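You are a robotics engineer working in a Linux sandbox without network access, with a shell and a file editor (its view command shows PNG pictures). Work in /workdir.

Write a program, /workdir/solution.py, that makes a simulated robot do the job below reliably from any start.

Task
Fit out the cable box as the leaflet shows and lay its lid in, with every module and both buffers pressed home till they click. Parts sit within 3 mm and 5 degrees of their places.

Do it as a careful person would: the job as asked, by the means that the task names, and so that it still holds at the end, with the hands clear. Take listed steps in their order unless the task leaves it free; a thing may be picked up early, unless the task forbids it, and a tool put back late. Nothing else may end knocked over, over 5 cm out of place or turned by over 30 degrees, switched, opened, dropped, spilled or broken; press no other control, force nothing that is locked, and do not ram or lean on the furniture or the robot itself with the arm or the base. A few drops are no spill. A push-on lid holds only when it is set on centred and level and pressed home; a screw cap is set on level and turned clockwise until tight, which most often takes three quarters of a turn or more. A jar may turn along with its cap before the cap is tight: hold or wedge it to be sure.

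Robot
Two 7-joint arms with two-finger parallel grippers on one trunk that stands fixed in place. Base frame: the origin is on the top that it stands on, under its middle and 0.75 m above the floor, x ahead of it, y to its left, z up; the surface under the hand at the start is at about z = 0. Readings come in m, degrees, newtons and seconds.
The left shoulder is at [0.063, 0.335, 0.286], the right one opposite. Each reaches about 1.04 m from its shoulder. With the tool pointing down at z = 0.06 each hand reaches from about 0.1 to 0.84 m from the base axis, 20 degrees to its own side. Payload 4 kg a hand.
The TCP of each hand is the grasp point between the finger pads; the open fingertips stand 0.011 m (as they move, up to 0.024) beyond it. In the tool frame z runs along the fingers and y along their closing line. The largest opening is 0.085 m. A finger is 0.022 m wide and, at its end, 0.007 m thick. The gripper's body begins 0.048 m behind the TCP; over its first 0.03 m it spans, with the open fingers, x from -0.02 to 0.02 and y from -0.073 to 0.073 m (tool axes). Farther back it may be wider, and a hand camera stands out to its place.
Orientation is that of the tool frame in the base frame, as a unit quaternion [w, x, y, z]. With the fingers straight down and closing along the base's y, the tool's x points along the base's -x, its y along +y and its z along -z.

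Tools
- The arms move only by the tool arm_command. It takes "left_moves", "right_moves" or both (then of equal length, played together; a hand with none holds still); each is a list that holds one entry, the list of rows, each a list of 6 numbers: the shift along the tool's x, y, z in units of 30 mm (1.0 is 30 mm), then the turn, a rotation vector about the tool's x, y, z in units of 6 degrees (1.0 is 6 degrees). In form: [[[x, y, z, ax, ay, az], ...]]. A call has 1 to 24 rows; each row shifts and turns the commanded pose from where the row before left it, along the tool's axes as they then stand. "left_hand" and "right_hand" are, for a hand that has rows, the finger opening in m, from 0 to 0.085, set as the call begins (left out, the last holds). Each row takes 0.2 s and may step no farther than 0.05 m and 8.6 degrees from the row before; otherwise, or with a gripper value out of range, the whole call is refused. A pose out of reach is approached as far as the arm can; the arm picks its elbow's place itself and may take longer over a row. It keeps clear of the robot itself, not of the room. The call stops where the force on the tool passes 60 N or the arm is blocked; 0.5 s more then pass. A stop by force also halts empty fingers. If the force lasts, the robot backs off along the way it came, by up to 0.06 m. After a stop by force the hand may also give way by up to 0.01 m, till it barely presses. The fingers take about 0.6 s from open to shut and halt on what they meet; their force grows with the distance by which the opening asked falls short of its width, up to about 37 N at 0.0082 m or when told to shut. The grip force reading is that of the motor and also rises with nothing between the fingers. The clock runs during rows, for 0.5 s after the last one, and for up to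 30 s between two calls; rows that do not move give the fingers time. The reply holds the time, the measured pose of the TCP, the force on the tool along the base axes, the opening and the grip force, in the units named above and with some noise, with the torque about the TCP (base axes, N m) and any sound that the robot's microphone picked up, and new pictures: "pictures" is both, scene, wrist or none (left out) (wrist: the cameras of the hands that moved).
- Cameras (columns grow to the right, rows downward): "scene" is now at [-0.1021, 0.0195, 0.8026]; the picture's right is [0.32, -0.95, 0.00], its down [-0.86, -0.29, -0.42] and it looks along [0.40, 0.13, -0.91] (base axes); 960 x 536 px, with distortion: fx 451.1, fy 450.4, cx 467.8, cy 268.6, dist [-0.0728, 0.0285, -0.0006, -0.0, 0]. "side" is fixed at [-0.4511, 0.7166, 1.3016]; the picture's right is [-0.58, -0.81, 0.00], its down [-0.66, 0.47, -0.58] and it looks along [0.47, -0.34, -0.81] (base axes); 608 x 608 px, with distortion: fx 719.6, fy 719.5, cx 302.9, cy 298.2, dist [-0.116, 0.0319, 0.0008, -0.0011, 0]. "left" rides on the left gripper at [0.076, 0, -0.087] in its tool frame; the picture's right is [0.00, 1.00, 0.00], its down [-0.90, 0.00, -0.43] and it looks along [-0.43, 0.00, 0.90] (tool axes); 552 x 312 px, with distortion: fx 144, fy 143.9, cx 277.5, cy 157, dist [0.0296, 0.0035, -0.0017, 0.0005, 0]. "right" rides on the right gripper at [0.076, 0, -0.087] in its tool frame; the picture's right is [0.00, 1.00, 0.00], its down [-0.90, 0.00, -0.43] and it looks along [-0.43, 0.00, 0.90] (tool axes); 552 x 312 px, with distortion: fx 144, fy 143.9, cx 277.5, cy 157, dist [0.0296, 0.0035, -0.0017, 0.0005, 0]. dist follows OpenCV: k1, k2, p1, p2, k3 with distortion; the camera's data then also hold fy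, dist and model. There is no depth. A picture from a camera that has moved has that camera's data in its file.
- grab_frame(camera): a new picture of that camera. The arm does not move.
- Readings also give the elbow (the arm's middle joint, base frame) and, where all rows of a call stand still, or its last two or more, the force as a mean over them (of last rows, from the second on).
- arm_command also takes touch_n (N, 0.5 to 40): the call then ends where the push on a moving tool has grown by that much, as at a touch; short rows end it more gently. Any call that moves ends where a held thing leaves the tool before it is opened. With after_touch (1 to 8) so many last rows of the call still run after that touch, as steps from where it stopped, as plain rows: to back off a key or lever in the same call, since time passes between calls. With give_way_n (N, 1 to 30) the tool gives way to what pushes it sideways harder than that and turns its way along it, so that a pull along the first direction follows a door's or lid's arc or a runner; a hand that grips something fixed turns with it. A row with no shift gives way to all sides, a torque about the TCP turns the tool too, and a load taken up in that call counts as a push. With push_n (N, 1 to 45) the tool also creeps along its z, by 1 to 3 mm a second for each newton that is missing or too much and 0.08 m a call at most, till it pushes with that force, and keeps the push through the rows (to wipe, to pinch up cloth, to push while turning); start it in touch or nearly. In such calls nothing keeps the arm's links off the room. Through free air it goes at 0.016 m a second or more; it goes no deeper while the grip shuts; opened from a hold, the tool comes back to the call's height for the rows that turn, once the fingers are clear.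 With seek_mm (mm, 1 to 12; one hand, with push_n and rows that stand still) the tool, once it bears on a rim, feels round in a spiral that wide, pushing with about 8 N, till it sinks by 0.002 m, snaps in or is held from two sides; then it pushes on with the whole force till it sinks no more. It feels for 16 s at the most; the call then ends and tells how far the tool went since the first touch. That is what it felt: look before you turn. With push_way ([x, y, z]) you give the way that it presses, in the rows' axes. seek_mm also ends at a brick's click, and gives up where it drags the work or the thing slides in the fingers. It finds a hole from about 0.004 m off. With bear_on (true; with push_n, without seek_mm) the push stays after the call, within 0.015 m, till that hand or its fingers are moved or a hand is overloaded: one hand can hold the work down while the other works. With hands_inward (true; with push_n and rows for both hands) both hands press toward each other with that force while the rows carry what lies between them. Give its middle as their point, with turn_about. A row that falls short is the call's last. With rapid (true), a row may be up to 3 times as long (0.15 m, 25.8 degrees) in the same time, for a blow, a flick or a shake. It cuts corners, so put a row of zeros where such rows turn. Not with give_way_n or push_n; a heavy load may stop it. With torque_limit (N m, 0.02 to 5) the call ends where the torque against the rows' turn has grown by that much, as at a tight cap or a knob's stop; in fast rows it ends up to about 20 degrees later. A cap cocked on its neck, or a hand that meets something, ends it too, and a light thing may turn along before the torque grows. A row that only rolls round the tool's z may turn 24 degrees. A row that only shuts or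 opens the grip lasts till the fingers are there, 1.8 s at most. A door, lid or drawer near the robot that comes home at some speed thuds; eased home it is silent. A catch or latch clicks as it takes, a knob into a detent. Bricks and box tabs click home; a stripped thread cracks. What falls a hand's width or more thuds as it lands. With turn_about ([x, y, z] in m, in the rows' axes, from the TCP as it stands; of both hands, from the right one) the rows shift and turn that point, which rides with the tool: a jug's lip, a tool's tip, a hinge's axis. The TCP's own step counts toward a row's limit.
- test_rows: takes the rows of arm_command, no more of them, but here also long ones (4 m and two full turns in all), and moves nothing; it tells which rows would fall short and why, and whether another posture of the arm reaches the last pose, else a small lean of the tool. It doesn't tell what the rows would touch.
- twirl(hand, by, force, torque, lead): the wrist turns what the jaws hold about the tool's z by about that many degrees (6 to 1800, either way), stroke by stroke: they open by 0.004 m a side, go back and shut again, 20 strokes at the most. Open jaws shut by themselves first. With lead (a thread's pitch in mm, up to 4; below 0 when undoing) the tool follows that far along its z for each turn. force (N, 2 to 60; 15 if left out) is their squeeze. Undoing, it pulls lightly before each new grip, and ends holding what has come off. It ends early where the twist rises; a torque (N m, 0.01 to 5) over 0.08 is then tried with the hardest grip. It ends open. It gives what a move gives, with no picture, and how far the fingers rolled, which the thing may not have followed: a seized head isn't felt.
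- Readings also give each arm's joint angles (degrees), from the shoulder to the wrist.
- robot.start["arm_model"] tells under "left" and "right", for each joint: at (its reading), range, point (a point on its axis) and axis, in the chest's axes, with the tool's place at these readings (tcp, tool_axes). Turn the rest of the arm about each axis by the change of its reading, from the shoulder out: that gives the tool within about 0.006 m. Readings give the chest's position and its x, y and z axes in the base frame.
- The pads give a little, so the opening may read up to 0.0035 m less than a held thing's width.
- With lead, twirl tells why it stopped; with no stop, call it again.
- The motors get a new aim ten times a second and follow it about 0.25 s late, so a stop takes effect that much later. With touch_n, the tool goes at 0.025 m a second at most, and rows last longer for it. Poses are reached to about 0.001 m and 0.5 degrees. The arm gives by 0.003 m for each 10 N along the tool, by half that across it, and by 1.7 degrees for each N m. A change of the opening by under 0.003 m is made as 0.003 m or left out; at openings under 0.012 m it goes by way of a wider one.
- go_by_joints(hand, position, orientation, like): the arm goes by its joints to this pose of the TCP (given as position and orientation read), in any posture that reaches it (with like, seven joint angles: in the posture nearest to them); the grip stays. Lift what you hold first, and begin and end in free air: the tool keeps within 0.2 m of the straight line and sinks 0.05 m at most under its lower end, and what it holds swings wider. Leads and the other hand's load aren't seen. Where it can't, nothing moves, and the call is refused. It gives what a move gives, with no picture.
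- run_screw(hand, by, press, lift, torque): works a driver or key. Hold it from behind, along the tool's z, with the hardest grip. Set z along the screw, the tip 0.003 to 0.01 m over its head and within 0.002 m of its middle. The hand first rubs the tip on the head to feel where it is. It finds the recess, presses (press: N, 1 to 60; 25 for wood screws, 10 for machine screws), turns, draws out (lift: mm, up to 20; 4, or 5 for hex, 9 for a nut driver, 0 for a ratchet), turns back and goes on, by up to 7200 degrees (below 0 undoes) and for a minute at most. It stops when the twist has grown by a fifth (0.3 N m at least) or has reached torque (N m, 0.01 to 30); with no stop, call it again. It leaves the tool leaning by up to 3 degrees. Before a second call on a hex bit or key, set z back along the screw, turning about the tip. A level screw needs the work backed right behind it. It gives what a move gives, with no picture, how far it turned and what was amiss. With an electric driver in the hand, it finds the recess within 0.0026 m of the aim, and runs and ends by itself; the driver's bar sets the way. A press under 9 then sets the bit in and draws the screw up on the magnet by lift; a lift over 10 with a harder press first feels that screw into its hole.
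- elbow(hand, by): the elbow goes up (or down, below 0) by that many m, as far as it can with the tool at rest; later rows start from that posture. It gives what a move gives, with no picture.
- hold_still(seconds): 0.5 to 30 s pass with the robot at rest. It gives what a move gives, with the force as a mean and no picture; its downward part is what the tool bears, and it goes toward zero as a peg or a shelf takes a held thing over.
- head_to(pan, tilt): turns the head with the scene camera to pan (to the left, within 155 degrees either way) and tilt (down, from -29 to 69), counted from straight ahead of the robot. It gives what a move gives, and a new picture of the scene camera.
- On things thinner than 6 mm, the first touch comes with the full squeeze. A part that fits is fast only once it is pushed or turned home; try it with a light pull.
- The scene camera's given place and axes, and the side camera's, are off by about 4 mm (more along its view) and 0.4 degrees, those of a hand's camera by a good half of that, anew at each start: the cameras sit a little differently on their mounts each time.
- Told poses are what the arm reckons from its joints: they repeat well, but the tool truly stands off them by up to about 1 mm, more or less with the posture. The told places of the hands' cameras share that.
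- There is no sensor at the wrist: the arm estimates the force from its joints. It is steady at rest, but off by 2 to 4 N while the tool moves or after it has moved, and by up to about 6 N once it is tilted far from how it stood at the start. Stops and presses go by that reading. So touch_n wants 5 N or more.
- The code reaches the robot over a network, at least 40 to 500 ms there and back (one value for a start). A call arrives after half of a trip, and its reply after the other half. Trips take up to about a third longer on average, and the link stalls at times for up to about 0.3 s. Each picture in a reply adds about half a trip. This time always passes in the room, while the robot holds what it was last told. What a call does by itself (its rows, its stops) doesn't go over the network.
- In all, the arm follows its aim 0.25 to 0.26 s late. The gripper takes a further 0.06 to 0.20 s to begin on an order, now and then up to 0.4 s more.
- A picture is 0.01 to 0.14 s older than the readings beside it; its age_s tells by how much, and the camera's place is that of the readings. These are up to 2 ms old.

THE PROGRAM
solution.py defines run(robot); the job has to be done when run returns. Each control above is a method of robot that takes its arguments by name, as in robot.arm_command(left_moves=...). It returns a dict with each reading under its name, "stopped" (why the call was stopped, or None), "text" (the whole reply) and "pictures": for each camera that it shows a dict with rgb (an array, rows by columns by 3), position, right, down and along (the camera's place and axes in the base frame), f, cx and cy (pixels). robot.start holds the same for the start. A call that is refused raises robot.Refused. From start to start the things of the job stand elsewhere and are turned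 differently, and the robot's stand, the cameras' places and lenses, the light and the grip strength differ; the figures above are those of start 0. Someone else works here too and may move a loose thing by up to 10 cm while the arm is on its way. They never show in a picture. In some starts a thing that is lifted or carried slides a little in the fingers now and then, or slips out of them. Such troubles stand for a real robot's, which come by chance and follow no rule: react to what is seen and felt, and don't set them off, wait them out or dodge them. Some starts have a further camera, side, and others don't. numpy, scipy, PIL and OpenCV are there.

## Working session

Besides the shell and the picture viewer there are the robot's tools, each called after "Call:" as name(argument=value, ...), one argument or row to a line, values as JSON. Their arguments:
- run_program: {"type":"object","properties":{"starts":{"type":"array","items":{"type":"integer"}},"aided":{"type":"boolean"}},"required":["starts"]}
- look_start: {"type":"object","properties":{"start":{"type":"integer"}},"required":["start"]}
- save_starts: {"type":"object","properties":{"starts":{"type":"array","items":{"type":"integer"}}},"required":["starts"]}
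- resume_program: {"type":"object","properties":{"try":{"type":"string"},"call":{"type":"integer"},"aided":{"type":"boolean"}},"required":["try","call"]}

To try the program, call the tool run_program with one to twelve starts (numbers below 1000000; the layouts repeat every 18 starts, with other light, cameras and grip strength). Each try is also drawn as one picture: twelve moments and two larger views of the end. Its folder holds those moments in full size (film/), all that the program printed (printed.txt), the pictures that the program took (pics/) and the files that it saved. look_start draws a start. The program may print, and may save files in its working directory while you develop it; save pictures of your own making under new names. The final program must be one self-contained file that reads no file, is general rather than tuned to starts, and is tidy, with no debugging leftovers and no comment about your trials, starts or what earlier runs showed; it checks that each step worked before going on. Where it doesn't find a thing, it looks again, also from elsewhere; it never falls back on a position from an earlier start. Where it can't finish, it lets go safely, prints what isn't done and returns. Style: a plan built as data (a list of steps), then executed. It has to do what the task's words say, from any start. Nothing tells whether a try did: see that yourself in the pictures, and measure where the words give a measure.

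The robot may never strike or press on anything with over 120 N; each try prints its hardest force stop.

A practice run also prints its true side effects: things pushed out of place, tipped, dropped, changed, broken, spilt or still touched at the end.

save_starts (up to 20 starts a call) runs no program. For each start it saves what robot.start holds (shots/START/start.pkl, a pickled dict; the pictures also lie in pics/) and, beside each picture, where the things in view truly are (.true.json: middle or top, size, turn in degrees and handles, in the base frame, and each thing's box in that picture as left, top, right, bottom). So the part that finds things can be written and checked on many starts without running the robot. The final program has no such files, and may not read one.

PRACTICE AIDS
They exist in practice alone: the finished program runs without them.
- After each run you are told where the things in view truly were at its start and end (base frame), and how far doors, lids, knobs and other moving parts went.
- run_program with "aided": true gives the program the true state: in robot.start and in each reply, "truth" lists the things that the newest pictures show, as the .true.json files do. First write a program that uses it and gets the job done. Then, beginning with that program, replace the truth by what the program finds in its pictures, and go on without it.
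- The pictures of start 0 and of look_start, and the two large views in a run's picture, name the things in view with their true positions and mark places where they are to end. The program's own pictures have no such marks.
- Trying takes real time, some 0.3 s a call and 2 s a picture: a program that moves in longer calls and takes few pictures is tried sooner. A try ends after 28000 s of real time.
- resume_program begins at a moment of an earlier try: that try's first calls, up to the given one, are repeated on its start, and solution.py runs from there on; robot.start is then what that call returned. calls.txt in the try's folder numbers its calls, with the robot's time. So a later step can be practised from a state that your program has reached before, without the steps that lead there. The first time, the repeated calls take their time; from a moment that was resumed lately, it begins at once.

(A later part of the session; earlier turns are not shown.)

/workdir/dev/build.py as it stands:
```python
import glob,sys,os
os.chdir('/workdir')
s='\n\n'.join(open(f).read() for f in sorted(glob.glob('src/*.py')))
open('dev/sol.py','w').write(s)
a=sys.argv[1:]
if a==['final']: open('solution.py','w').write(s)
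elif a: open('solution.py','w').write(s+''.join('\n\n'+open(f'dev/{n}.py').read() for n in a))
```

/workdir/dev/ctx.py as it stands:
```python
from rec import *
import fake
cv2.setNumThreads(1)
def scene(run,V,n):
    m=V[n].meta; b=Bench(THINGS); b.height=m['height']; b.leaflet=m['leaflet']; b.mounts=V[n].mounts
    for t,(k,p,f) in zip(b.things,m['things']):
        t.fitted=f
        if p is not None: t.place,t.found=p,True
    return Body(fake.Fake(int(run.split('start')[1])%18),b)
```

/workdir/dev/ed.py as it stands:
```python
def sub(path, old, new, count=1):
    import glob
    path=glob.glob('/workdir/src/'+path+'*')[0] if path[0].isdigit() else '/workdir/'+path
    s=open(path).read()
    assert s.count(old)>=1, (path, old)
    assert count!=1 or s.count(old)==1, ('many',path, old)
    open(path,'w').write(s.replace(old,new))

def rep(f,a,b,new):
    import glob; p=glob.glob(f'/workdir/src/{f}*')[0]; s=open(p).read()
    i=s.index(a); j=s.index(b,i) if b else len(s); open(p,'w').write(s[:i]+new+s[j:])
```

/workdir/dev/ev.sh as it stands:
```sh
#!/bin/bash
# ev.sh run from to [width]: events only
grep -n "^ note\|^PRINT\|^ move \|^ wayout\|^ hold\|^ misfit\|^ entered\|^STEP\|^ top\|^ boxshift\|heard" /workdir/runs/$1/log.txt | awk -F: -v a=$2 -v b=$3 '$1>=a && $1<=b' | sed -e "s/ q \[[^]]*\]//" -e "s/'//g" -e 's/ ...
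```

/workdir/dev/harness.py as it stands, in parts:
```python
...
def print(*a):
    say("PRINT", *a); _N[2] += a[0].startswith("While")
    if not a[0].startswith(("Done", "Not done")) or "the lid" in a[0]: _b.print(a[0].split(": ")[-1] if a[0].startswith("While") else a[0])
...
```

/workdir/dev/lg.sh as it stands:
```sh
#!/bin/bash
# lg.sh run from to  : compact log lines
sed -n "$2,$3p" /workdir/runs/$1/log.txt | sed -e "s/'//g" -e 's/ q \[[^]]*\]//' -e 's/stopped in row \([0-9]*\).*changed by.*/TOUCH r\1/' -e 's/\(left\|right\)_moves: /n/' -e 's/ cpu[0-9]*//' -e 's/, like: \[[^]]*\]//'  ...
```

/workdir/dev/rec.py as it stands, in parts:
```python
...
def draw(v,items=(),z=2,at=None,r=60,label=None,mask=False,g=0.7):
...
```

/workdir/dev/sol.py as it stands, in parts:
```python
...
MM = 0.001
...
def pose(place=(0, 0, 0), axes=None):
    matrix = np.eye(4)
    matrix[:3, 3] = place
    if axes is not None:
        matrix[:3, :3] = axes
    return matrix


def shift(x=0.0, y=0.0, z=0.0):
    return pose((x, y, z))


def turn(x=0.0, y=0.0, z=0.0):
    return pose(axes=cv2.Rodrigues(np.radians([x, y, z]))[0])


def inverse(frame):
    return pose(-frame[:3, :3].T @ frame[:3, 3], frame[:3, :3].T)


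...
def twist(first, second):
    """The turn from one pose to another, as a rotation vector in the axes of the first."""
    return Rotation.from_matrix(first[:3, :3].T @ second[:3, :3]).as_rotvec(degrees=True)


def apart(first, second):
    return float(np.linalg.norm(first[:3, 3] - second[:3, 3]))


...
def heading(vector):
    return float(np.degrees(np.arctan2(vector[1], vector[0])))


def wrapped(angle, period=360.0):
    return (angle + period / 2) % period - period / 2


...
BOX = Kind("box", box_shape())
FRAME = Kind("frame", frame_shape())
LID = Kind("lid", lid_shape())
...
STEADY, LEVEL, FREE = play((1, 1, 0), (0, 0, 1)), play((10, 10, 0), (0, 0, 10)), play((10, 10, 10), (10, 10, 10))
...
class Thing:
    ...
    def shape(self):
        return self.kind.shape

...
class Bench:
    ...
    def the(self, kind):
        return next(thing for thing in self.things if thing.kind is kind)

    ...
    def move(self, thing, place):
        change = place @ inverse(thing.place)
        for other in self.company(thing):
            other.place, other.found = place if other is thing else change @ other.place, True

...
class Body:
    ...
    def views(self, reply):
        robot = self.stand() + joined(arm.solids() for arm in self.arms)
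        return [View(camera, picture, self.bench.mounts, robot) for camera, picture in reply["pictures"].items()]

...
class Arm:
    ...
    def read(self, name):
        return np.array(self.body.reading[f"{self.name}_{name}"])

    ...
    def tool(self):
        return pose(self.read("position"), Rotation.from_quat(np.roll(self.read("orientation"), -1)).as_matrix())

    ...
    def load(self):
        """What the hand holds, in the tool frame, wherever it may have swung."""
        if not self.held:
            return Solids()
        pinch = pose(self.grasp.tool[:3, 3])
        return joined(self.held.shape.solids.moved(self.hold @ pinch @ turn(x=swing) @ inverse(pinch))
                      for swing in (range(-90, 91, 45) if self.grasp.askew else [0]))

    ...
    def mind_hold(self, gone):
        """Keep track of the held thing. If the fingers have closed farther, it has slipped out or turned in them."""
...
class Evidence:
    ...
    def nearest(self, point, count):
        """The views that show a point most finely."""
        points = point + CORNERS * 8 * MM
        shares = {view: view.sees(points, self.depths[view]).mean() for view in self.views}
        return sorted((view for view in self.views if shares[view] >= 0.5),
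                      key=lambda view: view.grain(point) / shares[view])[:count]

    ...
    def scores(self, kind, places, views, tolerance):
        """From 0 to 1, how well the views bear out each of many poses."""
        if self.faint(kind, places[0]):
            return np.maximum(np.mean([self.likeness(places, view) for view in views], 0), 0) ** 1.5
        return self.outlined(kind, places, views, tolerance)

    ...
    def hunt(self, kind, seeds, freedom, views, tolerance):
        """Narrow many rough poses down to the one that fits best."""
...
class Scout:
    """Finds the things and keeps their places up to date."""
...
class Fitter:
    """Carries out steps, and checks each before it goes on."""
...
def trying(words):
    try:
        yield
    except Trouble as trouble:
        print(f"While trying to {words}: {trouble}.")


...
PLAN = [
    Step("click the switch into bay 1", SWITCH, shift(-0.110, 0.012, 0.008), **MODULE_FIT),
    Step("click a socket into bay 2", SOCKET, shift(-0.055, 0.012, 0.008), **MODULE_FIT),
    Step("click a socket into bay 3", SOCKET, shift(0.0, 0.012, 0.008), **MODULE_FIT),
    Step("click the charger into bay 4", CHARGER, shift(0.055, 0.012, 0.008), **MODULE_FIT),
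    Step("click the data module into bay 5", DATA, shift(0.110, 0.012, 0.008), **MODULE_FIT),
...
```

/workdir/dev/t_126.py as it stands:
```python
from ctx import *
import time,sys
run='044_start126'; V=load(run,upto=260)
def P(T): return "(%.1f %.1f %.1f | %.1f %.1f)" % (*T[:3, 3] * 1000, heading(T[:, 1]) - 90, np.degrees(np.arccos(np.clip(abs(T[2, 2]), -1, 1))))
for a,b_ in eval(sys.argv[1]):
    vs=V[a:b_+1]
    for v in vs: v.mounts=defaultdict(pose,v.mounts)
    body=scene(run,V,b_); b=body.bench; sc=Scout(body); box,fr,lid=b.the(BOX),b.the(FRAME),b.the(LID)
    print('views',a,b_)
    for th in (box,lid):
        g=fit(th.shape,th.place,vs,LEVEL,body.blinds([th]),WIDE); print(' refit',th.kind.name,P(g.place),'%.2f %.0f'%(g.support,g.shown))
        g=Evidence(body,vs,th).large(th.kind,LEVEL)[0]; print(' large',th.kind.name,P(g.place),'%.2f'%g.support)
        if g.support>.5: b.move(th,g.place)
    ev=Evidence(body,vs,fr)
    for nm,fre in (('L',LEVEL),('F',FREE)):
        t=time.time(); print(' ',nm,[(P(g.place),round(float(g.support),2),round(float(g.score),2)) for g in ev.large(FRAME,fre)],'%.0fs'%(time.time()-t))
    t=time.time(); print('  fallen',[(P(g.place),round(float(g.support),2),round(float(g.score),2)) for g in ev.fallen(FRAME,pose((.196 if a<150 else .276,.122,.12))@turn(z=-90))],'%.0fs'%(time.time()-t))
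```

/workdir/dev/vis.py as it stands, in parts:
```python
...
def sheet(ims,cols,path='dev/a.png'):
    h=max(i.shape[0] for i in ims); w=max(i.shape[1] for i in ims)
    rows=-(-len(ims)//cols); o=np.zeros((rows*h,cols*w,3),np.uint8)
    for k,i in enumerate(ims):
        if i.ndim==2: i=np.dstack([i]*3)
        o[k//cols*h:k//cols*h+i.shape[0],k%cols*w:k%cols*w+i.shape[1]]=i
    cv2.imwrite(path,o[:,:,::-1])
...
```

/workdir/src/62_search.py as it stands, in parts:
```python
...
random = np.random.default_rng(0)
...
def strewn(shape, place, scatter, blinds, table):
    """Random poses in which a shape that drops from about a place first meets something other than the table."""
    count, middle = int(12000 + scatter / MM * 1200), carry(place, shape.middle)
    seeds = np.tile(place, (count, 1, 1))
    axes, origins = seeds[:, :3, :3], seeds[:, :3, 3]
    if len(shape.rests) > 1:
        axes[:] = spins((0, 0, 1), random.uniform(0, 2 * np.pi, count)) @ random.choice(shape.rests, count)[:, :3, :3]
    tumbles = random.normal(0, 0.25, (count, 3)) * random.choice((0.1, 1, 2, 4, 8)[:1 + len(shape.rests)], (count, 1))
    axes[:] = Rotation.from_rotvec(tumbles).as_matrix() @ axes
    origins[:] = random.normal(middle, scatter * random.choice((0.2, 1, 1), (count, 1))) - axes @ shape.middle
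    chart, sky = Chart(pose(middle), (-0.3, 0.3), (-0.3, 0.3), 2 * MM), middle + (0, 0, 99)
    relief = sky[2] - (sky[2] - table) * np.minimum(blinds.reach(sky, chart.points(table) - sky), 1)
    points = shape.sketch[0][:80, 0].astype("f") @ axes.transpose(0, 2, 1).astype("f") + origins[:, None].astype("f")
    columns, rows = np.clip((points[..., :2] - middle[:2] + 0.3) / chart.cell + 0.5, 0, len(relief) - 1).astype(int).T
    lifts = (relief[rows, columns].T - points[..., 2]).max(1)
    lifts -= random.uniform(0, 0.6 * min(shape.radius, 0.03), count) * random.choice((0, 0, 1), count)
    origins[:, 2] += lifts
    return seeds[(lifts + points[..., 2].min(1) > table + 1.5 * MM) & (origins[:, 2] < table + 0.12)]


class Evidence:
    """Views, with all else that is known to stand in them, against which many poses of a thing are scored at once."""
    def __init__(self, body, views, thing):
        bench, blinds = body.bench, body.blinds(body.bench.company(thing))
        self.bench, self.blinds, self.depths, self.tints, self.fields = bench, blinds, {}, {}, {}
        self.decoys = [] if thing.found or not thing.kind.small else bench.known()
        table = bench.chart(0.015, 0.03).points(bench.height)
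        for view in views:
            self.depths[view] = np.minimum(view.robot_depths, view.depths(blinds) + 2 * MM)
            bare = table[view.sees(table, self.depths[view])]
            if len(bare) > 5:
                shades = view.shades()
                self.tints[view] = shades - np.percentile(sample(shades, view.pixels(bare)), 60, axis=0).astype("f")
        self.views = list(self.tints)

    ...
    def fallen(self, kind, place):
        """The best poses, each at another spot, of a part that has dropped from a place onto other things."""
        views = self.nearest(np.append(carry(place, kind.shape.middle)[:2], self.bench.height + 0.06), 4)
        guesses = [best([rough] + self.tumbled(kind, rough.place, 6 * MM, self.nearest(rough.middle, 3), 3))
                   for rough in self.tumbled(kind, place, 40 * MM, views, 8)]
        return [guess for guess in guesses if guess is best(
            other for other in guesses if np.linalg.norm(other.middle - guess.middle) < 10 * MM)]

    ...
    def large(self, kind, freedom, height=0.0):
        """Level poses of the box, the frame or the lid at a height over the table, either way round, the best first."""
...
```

```bash
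cd /workdir/dev && python - <<'E'
from ed import sub, rep
sub('70','''"""Points of the table with room round them. Those that both arms reach well come first, those near a failure last."""''','''"""Points of the table with room round them: first those that both arms reach well, last those where work failed."""''')
sub('70','''    failed = sum(np.linalg.norm(points - failure[:3, 3], axis=1) < 0.08 for arm in body.arms for failure in arm.failures)
''','''    failed = sum(np.linalg.norm(points - tool[:3, 3], axis=1) < 0.08 for arm in body.arms for tool in arm.failures)
''')
E
python build.py; (OMP_NUM_THREADS=1 python t_126.py "[(88,96),(105,121)]" > o1.txt 2>&1 & OMP_NUM_THREADS=1 python t_126.py "[(198,204),(209,225)]" > o2.txt 2>&1; wait); cat o1.txt o2.txt | sed "s/'//g" | cut -c1-330
```

```text
views 88 96
 refit box (189.5 118.7 -0.3 | -90.6 0.0) 0.77 2534
 large box (189.4 118.7 -0.3 | -90.6 0.0) 0.59
 refit lid (373.2 -48.0 -0.3 | -268.4 0.0) 0.34 953
 large lid (379.2 -47.6 -0.3 | -91.1 0.0) 0.72
  L [((190.8 99.0 -0.3 | -90.8 0.0), 0.26, 0.24), ((208.9 88.9 -0.3 | -269.5 0.0), 0.21, 0.2), ((208.9 87.8 -0.3 | -269.6 0.0), 0.21, 0.21)] 1s
  F [((190.3 117.8 -4.8 | -90.5 5.9), 0.33, 0.28), ((205.2 90.1 -7.9 | 89.7 5.6), 0.23, 0.21), ((204.9 103.5 -5.9 | -268.9 6.2), 0.2, 0.2)] 3s
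  fallen [((191.4 143.4 32.0 | -90.7 27.3), 0.34, 0.28), ((187.6 163.3 32.1 | -92.5 26.6), 0.22, 0.24), ((194.3 130.8 5.3 | -84.4 9.7), 0.24, 0.23), ((284.7 127.2 20.4 | -84.8 30.9), 0.34, 0.29), ((195.3 115.4 24.8 | -87.7 8.2), 0.26, 0.26)] 16s
views 105 121
 refit box (189.5 119.0 -0.3 | -90.6 0.0) 0.79 2623
 large box (189.6 119.1 -0.3 | -90.6 0.0) 0.53
 refit lid (378.7 -47.9 -0.3 | 89.1 0.0) 0.68 1152
 large lid (379.1 -47.9 -0.3 | -91.1 0.0) 0.77
  L [((205.3 91.8 -0.3 | 89.6 0.0), 0.27, 0.23), ((194.0 108.0 -0.3 | -87.4 0.0), 0.15, 0.15), ((92.3 -223.1 -0.3 | 78.2 0.0), 0.09, 0.0)] 1s
  F [((204.4 107.6 -2.1 | 89.2 5.7), 0.25, 0.23), ((191.3 116.2 -14.3 | -87.6 3.0), 0.22, 0.21), ((88.0 -217.1 -17.0 | 78.6 5.9), 0.1, 0.0)] 2s
  fallen [((186.4 107.9 16.8 | -90.5 13.8), 0.25, 0.24), ((165.1 100.5 3.3 | -81.3 17.1), 0.39, 0.34), ((170.9 90.1 -2.1 | -81.3 22.8), 0.46, 0.36)] 18s
views 198 204
 refit box (194.5 119.9 -0.3 | -90.9 0.0) 0.28 1208
 large box (176.8 117.4 -0.3 | -86.8 0.0) 0.58
 refit lid (372.5 -46.0 -0.3 | -266.6 0.0) 0.27 998
 large lid (382.0 -47.8 -0.3 | -92.0 0.0) 0.72
  L [((320.8 77.1 -0.3 | 84.0 0.0), 0.43, 0.28), ((195.3 106.9 -0.3 | -87.2 0.0), 0.29, 0.21), ((197.5 101.8 -0.3 | -265.1 0.0), 0.23, 0.19)] 1s
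  F [((321.3 64.0 28.4 | 83.1 2.7), 0.45, 0.34), ((185.2 107.9 -12.3 | -86.7 2.8), 0.34, 0.27), ((189.5 114.1 -15.4 | -269.0 3.5), 0.3, 0.24)] 2s
  fallen [((351.0 163.1 21.6 | -99.2 18.0), 0.24, 0.24), ((271.1 47.9 81.4 | -109.1 17.6), 0.34, 0.28), ((337.8 157.9 9.6 | -101.1 6.8), 0.29, 0.25), ((344.0 162.9 41.5 | -96.8 8.0), 0.31, 0.26), ((344.1 168.1 8.7 | -96.9 8.6), 0.29, 0.25), ((321.8 53.9 30.0 | -97.0 9.8), 0.46, 0.41), ((190.2 183.8 -7.4 | -86.7 7.7), 0.33, 0.0)]
views 209 225
 refit box (195.2 119.2 -0.3 | -91.3 0.0) 0.29 2240
 large box (176.4 117.7 -0.3 | -86.8 0.0) 0.56
 refit lid (371.7 -46.9 -0.3 | -266.7 0.0) 0.27 1447
 large lid (382.1 -48.3 -0.3 | 88.0 0.0) 0.78
  L [((191.7 131.5 -0.3 | -86.5 0.0), 0.34, 0.26), ((190.3 139.7 -0.3 | -263.7 0.0), 0.24, 0.19), ((87.0 -222.2 -0.3 | 84.0 0.0), 0.1, 0.0)] 1s
  F [((181.8 127.0 -5.8 | -85.4 6.0), 0.37, 0.27), ((200.6 129.4 18.8 | -265.2 1.7), 0.23, 0.21), ((97.6 -220.4 -2.3 | 81.9 8.6), 0.11, 0.0)] 2s
  fallen [((330.6 159.1 74.3 | -85.3 44.3), 0.28, 0.24), ((191.1 106.2 55.2 | -96.8 22.3), 0.3, 0.26), ((332.8 149.7 36.7 | -95.1 43.5), 0.32, 0.26), ((294.5 157.8 34.9 | -80.2 32.1), 0.23, 0.23), ((317.8 158.7 29.2 | -91.4 44.1), 0.28, 0.26), ((229.0 7.8 96.3 | -88.7 16.0), 0.32, 0.22), ((321.3 164.9 77.5 | -75.8 39.3), 0.21, 0
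```

```bash
cd /workdir/dev && cat > t_126.py <<'E'
from ctx import *
import time,sys,os,sol
if 'new' in sys.argv: exec(open('y_try.py').read(),sol.__dict__); from sol import *
run='044_start126'; V=load(run,upto=300)
def P(T): return "(%.0f %.0f %.0f|%.0f %.0f)" % (*T[:3, 3] * 1000, wrapped(heading(T[:, 1]) - 90), np.degrees(np.arccos(np.clip(abs(T[2, 2]), -1, 1))))
for a,b_ in eval(sys.argv[1]):
    vs=V[a:b_+1]
    for v in vs: v.mounts=defaultdict(pose,v.mounts)
    body=scene(run,V,b_); b=body.bench; sc=Scout(body); box,fr,lid=b.the(BOX),b.the(FRAME),b.the(LID)
    for th in (box,lid):
        g=Evidence(body,vs,th).large(th.kind,LEVEL)[0]
        if g.support>.5: b.move(th,g.place)
    ev=Evidence(body,vs,fr)
    t=time.time(); gs=ev.fallen(FRAME,pose((.196 if a<150 else .276,.122,.12))@turn(z=-90))
    print(a,' '.join('%s%.2f'%(P(g.place),g.score) for g in sorted(gs,key=lambda g:-g.score)[:4]),'%.0fs'%(time.time()-t),flush=True)
E
cat > y_try.py <<'E'
import inspect
_src=open('/workdir/src/62_search.py').read()
_src=_src.replace('''    tumbles = random.normal(0, 0.25, (count, 3)) * random.choice((0.1, 1, 2, 4, 8)[:1 + len(shape.rests)], (count, 1))
    axes[:] = Rotation.from_rotvec(tumbles).as_matrix() @ axes
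''','''    tumbles = random.normal(0, 0.25, (count, 3)) * random.choice((0.1, 1, 2, 4, 8)[:1 + len(shape.rests)], (count, 1))
    if len(shape.rests)==1: tumbles=random.normal(0,(0.35,0.08,0.15),(count,3))*random.choice((0.3,1,1),(count,3))
    axes[:] = axes @ Rotation.from_rotvec(tumbles).as_matrix()
''')
import os
if os.environ.get('DEC'): _src=_src.replace('if thing.found or not thing.kind.small else','if thing.found else')
exec(_src)
E
S="[(88,96),(105,121),(198,204),(209,225),(234,250)]"; (OMP_NUM_THREADS=1 python t_126.py "$S" new > o1.txt 2>&1 & DEC=1 OMP_NUM_THREADS=1 python t_126.py "$S" new > o2.txt 2>&1; wait); cat o1.txt; echo; cat o2.txt
```

```text
88 (271 117 18|-81 32)0.30 (169 100 21|-81 23)0.30 (283 127 22|-83 29)0.30 (191 144 28|-90 25)0.28 19s
105 (165 105 2|-81 18)0.35 (178 106 1|-81 25)0.35 (185 105 30|-89 15)0.25 (180 115 39|-90 2)0.24 19s
198 (320 54 28|-97 25)0.45 (203 55 97|-63 61)0.28 (327 42 51|-95 12)0.28 (344 168 9|-97 8)0.25 19s
209 (320 79 15|-97 10)0.34 (196 123 53|-103 13)0.27 (328 145 27|-97 42)0.27 (296 133 59|-73 57)0.25 19s
234 (186 90 -0|-83 5)0.32 (173 105 -3|-87 16)0.30 (330 29 33|-96 44)0.30 (336 40 27|-92 34)0.29 11s

88 (174 120 13|-81 31)0.33 (270 141 24|-81 34)0.32 (274 129 25|-81 32)0.29 (170 105 18|-81 25)0.28 16s
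105 (170 90 -1|-81 22)0.34 (173 102 15|-81 25)0.30 (276 137 19|-80 31)0.28 (176 87 79|-78 35)0.23 20s
198 (320 54 28|-97 25)0.43 (344 170 8|-97 12)0.25 (349 164 46|-98 34)0.23 (202 33 35|-92 19)0.22 19s
209 (214 127 15|-96 15)0.29 (335 142 24|-101 45)0.29 (317 75 6|-96 6)0.28 (318 157 13|-98 45)0.27 20s
234 (331 59 -18|-95 2)0.37 (173 104 -10|-88 6)0.31 (332 32 16|-92 31)0.28 (337 31 31|-92 44)0.26 15s
```

```bash
cd /workdir/dev && cat > t_126b.py <<'E'
from ctx import *
import time,sys,os,sol
run='044_start126'; V=load(run,upto=300)
def P(T): return "(%.0f %.0f %.0f|%.0f %.0f)" % (*T[:3, 3] * 1000, wrapped(heading(T[:, 1]) - 90), np.degrees(np.arccos(np.clip(abs(T[2, 2]), -1, 1))))
ims=[]
for (a,b_),T in (((88,96),pose((.2758,.131,.0294))@turn(z=-82.2)@turn(x=-23.3)),((105,121),pose((.2758,.131,.0294))@turn(z=-82.2)@turn(x=-23.3)),((209,225),pose((.32,.06,.01))@turn(z=-97)),((234,250),pose((.329,.059,.001))@turn(z=-95))):
    vs=V[a:b_+1]
    for v in vs: v.mounts=defaultdict(pose,v.mounts)
    body=scene(run,V,b_); b=body.bench; sc=Scout(body); box,fr,lid=b.the(BOX),b.the(FRAME),b.the(LID)
    for th in (box,lid):
        g=Evidence(body,vs,th).large(th.kind,LEVEL)[0]
        if g.support>.5: b.move(th,g.place)
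    ev=Evidence(body,vs,fr); views=ev.nearest(T[:3,3]+(0,0,.02),4)
    gs=[ev.hunt(FRAME,[T@turn(x=r)@shift(z=z) for r in (-8,-4,0,4,8) for z in (-.005,0,.005)]*2,FREE,views,tol*MM) for tol in (3,3,6,6,9,9)]
    print(a,[v.number for v in views],' '.join('%s%.2f/%.2f'%(P(g.place),g.support,g.score) for g in gs))
    g=max(gs,key=lambda g:g.support)
    print('   coarse',[np.round(ev.scores(FRAME,np.array([g.place,pose((.17,.1,.015))@turn(z=-81)@turn(x=22)]),views,t*MM),2).tolist() for t in (9,6,3,1)])
    ims.append(draw(views[0],[(FRAME.shape,g.place)],1))
vis.sheet(ims,2,'a.png')
E
OMP_NUM_THREADS=1 python t_126b.py
```

```text
88 [89, 91, 90, 95] (277 128 33|-82 25)0.44/0.33 (277 129 33|-82 25)0.44/0.33 (278 126 16|-83 34)0.33/0.29 (278 126 16|-83 34)0.33/0.30 (278 126 16|-82 34)0.33/0.29 (278 126 16|-83 34)0.33/0.29
   coarse [[0.5899999737739563, 0.6100000143051147], [0.5199999809265137, 0.5699999928474426], [0.3199999928474426, 0.33000001311302185], [0.23999999463558197, 0.15000000596046448]]
105 [105, 107, 106, 120] (273 138 24|-81 27)0.46/0.31 (274 136 23|-82 27)0.36/0.28 (272 140 17|-82 27)0.35/0.28 (273 141 17|-82 27)0.36/0.27 (274 139 18|-82 28)0.31/0.24 (270 150 17|-83 27)0.39/0.28
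   coarse [[0.41999998688697815, 0.6899999976158142], [0.3700000047683716, 0.6299999952316284], [0.27000001072883606, 0.33000001311302185], [0.20000000298023224, 0.1599999964237213]]
209 [209, 210, 211, 224] (317 55 16|-97 11)0.48/0.32 (316 57 10|-97 10)0.42/0.28 (317 72 8|-95 7)0.41/0.29 (317 75 7|-95 7)0.41/0.29 (318 73 16|-97 12)0.50/0.32 (317 72 8|-95 7)0.41/0.29
   coarse [[0.46000000834465027, 0.3100000023841858], [0.4300000071525574, 0.25], [0.28999999165534973, 0.1599999964237213], [0.20000000298023224, 0.10000000149011612]]
234 [236, 234, 249, 235] (330 59 -15|-95 1)0.36/0.31 (330 60 -16|-95 1)0.33/0.31 (331 60 -18|-95 3)0.33/0.30 (331 59 -18|-95 3)0.34/0.31 (330 60 -19|-95 3)0.33/0.30 (330 58 -18|-94 2)0.33/0.31
   coarse [[0.5699999928474426, 0.3400000035762787], [0.47999998927116394, 0.27000001072883606], [0.3799999952316284, 0.1599999964237213], [0.25999999046325684, 0.10999999940395355]]
```

View /workdir/dev/a.png

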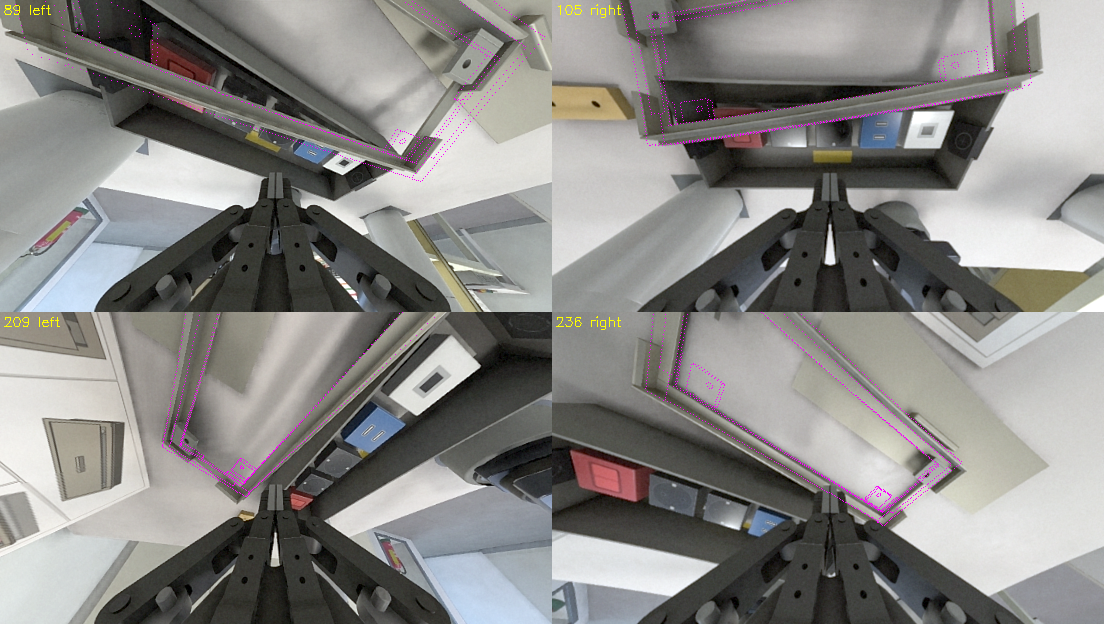

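```bash
cd /workdir && echo "044_start126 7" > dev/resume.txt && cat > dev/x_hang.py <<'E'
_res0 = Fitter.prepare
def _res_hang(self):
    _res0(self); arm = self.body.arms[0]; fr = self.bench.the(FRAME)
    tool = pose((.4088, .360, .0274), arm.tool[:3, :3])
    g = min(fr.shape.grasps, key=lambda g: apart(fr.place @ g.tool, tool) + np.linalg.norm(twist(fr.place @ g.tool, tool)) * MM)
    arm.grasp, arm.held, arm.hold = g, fr, inverse(g.tool)
    with trying("test"): arm.mind_hold(False)
Fitter.prepare = _res_hang
del PLAN[1:]
E
python dev/build.py harness resume x_hang
```

```text
(no output)
```

Call:
resume_program(
  try="044_start126",
  call=444,
)

```text
start 126: the program ran to its end; ended at 2426 s after 531 calls; force stops 0; side effects: none; picture: runs/045_start126/film.png
truly, at the start (base frame, m): cable box middle [0.196, 0.121, 0.029], turned -90.0 degrees; cord grommet middle [0.369, 0.63, 0.015], turned 25.0 degrees; cord grommet middle [-0.009, 0.312, 0.015], turned 19.0 degrees; flap frame middle [0.349, 0.359, 0.011], turned -89.0 degrees; flap lid middle [0.366, -0.049, 0.009], turned -89.0 degrees; switch module middle [0.166, -0.104, 0.016], turned 101.0 degrees; socket module middle [0.267, -0.087, 0.016], turned -129.0 degrees; socket module middle [0.189, -0.295, 0.016], turned 66.0 degrees; charger module middle [0.144, -0.212, 0.016], turned -127.0 degrees; data module middle [0.048, 0.156, 0.016], turned 176.0 degrees; lid buffer middle [0.183, 0.325, 0.006], turned 153.0 degrees; lid buffer middle [0.102, 0.149, 0.006], turned -175.0 degrees; cable box leaflet middle [0.544, 0.168, 0.132], turned -87.0 degrees; buffer holder middle [0.222, 0.426, 0.006], turned -89.0 degrees
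truly, at the end (base frame, m): cable box middle [0.233, 0.108, 0.029], turned -82.0 degrees; cord grommet middle [0.256, -0.048, 0.043], turned -82.0 degrees; cord grommet middle [0.211, 0.265, 0.043], turned 98.0 degrees; flap frame middle [0.223, 0.174, 0.069], turned -125.0 degrees; flap lid middle [0.369, -0.049, 0.009], turned -89.0 degrees; switch module middle [0.229, 0.219, 0.026], turned 98.0 degrees; socket module middle [0.237, 0.165, 0.024], turned -82.0 degrees; socket module middle [0.245, 0.11, 0.024], turned -82.0 degrees; charger module middle [0.253, 0.056, 0.024], turned 98.0 degrees; data module middle [0.261, 0.001, 0.024], turned 98.0 degrees; lid buffer middle [0.127, 0.153, 0.007], turned 57.0 degrees; cable box leaflet middle [0.544, 0.168, 0.132], turned -87.0 degrees; buffer holder middle [0.222, 0.426, 0.006], turned -89.0 degrees
the frame has turned in the fingers.
the frame slipped out of the fingers.
the box is not where it was.
the box is not to be found.
the frame slipped out of the fingers.
the box is not where it was.
the box is not to be found.
the box is not to be found.
DEV CAP
```

```bash
cd /workdir && dev/lg.sh 045_start126 1 26 170; dev/ev.sh 045_start126 26 1200 120 | head -70
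```

```text
PRINT While trying to test: the frame has turned in the fingers.
STEP set the frame on the box call 429
c430 t1041 arm {n14, touch_n: 6} (257.9 121.9 221.0 89.7 0.2) F [-1.5, -1.1, -5.5] w6.8
c431 t1048 go_ {hand: left} (84.1 533.9 218.2 -180.6 0.1) F [-0.3, -2.7, -0.5] w0.0  stopped (left hand): the held thing left the tool; the commanded pose is now the meas
PRINT While trying to set the frame on the box: the frame slipped out of the fingers.
c432 t1054 go_ {hand: left} (83.6 473.2 127.9 -89.9 20.0) F [-1.4, -1.1, 1.1] w0.0
c433 t1054 arm {n1, pictures: wrist} (83.6 473.2 128.0 -89.9 20.0) F [-1.6, -1.0, 1.0] w0.0 v0
c434 t1057 go_ {hand: left} (110.2 472.6 164.0 -180.0 20.0) F [-2.1, -1.9, -0.6] w0.0
c435 t1058 arm {n1, pictures: wrist} (110.4 472.6 164.1 -179.9 20.0) F [-2.1, -2.2, -0.6] w0.0 v1
c436 t1062 go_ {hand: left} (54.7 489.5 120.3 -30.0 45.2) F [-0.3, -2.9, 2.3] w0.0
c437 t1063 arm {n1, pictures: wrist} (54.9 489.5 120.4 -30.1 45.1) F [-0.6, -2.7, 2.5] w0.0 v2
c438 t1068 go_ {hand: left} (23.8 539.8 170.2 -135.0 0.3) F [-0.5, -1.7, 0.1] w0.0
c439 t1069 arm {n1, pictures: wrist} (23.7 539.5 169.9 -134.8 0.2) F [-0.6, -1.7, 0.2] w0.0 v3
c440 t1074 go_ {hand: left} (108.3 634.1 169.9 -225.1 0.2) F [-1.6, -3.8, 1.0] w0.0
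c441 t1074 arm {n1, pictures: wrist} (108.2 634.1 169.9 -225.1 0.2) F [-1.7, -3.8, 0.9] w0.0 v4
c442 t1089 go_ {hand: left} (113.8 544.8 169.5 44.8 0.0) F [-0.2, -1.7, -0.8] w0.0
c443 t1090 arm {n1, pictures: wrist} (113.8 544.8 169.5 44.8 0.1) F [-0.2, -1.8, -0.9] w0.0 v5
c444 t1095 go_ {hand: left} (203.4 549.4 170.1 -44.9 0.3) F [-2.4, -1.8, -0.1] w0.0
c445 t1096 arm {n1, pictures: wrist} (203.3 549.4 170.1 -44.8 0.3) F [-2.2, -1.7, -0.3] w0.0 v6

27: note frame (79.9 619.3 -0.3 -2.8 0.0) sup 0.90 n2022 score 0.60 ok
34: note frame (80.3 619.2 -0.3 -2.7 0.0) sup 0.86 n822 score 0.66 ok
35: move frame left SEAT take 0.4 (83.2 680.3 25.0 -2.7 0.0) op38 give 0.9 (256.7 122.0 68.0 -90.3 0.0) op38 0.2s
41: note frame (80.8 619.3 -0.3 -2.7 0.0) sup 0.80 n318 ok
55: note frame (195.2 122.2 124.2 -90.1 0.3) sup 0.31 n334 ok
56: hold [-0.  -0.4 -0. ] [-0.1 -0.2 -0.3]
57: note box (191.2 120.1 -0.3 -90.8 0.0) sup 0.86 n93 ok
62: note frame (189.2 120.7 50.5 -90.7 0.4) sup 0.53 n362 ok
63: hold [ 0.  -0.2 12.8] [-0.3 -0.8 -0.2]
64: note box (191.3 119.9 -0.3 -91.2 0.0) sup 0.83 n139 ok
74: entered True [ 0.   3.4 -2.8]
78: misfit frame aside 3.9 high -2.8 askew 2.9
85: note frame (196.1 121.4 42.7 -91.5 0.0) sup 0.90 n960 score 0.67 ok
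86: misfit frame aside 5.0 high 0.0 askew 0.3
87: move frame right SEAT take 0.1 (257.3 119.8 68.0 -91.5 0.0) op38 give 0.3 (252.5 118.6 68.0 -91.2 0.0) op38 0.3s
96: note frame (196.7 121.1 42.7 -91.3 0.0) sup 0.85 n329 ok
107: note frame (191.4 120.1 112.6 -91.2 2.1) sup 0.29 n367 REJECTED
108: hold [0. 0. 0.] [0. 0. 0.]
109: note box (196.0 120.4 -0.3 -91.3 0.0) sup 0.47 n150 ok
116: note frame (197.9 120.7 53.9 -90.8 1.8) sup 0.56 n309 ok
117: hold [-0.1 -0.6 10.4] [ 2.4 -0.6 -0.7]
118: note box (196.1 120.4 -0.3 -91.0 0.0) sup 0.27 n176 REJECTED
120:PRINT  the box is not where it was.
143: note box (203.7 119.8 -0.3 -91.1 0.0) sup 0.48 n3065 score 0.38 REJECTED
150: note box (203.5 118.9 -0.3 -91.2 0.0) sup 0.48 n986 score 0.39 REJECTED
205: note box (203.2 118.2 -0.3 -91.2 0.0) sup 0.55 n3180 score 0.43 REJECTED
212: note box (202.9 116.5 -0.3 -91.3 0.0) sup 0.60 n900 score 0.45 REJECTED
265: note box (202.8 118.8 -0.3 -91.3 0.0) sup 0.56 n2785 score 0.42 REJECTED
272: note box (203.2 119.1 -0.3 -91.3 0.0) sup 0.50 n988 score 0.40 REJECTED
273:PRINT  the box is not to be found.
295: note box (203.2 118.0 -0.3 -91.2 0.0) sup 0.54 n3290 score 0.41 REJECTED
302: note box (203.1 118.9 -0.3 -91.3 0.0) sup 0.51 n989 score 0.41 REJECTED
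357: note box (203.2 119.1 -0.3 -91.3 0.0) sup 0.54 n3176 score 0.42 REJECTED
364: note box (202.8 116.6 -0.3 -91.2 0.0) sup 0.61 n901 score 0.46 ok
371: note box (202.9 116.5 -0.3 -91.3 0.0) sup 0.59 n1051 score 0.43 ok
396: note frame (117.2 64.4 -0.3 -62.8 0.0) sup 0.44 n1974 score 0.31 REJECTED
403: note frame (119.2 66.4 28.7 -62.8 25.9) sup 0.79 n969 score 0.55 ok
410: note frame (119.7 66.0 28.7 -62.7 25.9) sup 0.76 n1075 score 0.55 ok
411: move frame right SEAT take 4.7 (152.5 92.1 84.1 -62.7 39.0) op30 give 1.8 (264.2 123.2 74.6 -91.3 30.0) op38 0.3s
417: note frame (119.9 65.6 28.7 -62.8 25.9) sup 0.79 n324 ok
425:PRINT  the frame slipped out of the fingers.
450: note frame (237.2 97.6 -0.3 -82.5 0.0) sup 0.23 n1345 score 0.16 REJECTED
457: note frame (275.3 -63.8 36.4 -118.5 21.8) sup 0.92 n858 score 0.63 ok
464: note frame (275.3 -63.8 36.4 -118.4 21.8) sup 0.90 n1365 score 0.66 ok
465: move frame left SEAT take 1.0 (332.5 -97.2 37.7 61.6 21.8) op38 give 0.6 (264.1 115.2 68.0 88.7 0.0) op38 0.3s
471: note frame (275.5 -63.8 36.4 -118.5 21.8) sup 0.83 n352 ok
482: note frame (202.5 116.5 124.2 -91.3 1.0) sup 0.33 n338 ok
483: hold [ 0.   1.4 -0.1] [ 0.8 -0.3  0. ]
484: note box (209.5 118.6 -0.3 -95.3 0.0) sup 0.29 n135 REJECTED
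486:PRINT  the box is not where it was.
513: note box (233.1 109.2 -0.3 -81.8 0.0) sup 0.58 n2593 score 0.45 REJECTED
520: note box (233.2 109.8 -0.3 -81.8 0.0) sup 0.55 n920 score 0.40 REJECTED
575: note box (233.0 111.9 -0.3 -81.7 0.0) sup 0.45 n2878 score 0.35 REJECTED
582: note box (233.0 109.0 -0.3 -81.6 0.0) sup 0.56 n903 score 0.44 REJECTED
636: note box (233.0 109.2 -0.3 -81.7 0.0) sup 0.51 n2649 score 0.38 REJECTED
643: note box (233.5 109.1 -0.3 -81.7 0.0) sup 0.51 n939 score 0.38 REJECTED
644:PRINT  the box is not to be found.
666: note box (233.3 109.5 -0.3 -81.7 0.0) sup 0.52 n2920 score 0.39 REJECTED
673: note box (233.1 109.9 -0.3 -81.8 0.0) sup 0.55 n922 score 0.41 REJECTED
728: note box (233.0 111.7 -0.3 -81.7 0.0) sup 0.46 n2874 score 0.36 REJECTED
735: note box (232.9 109.1 -0.3 -81.7 0.0) sup 0.58 n902 score 0.44 REJECTED
789: note box (233.1 109.0 -0.3 -81.8 0.0) sup 0.50 n2653 score 0.38 REJECTED
796: note box (233.5 109.2 -0.3 -81.7 0.0) sup 0.51 n941 score 0.38 REJECTED
797:PRINT  the box is not to be found.
```

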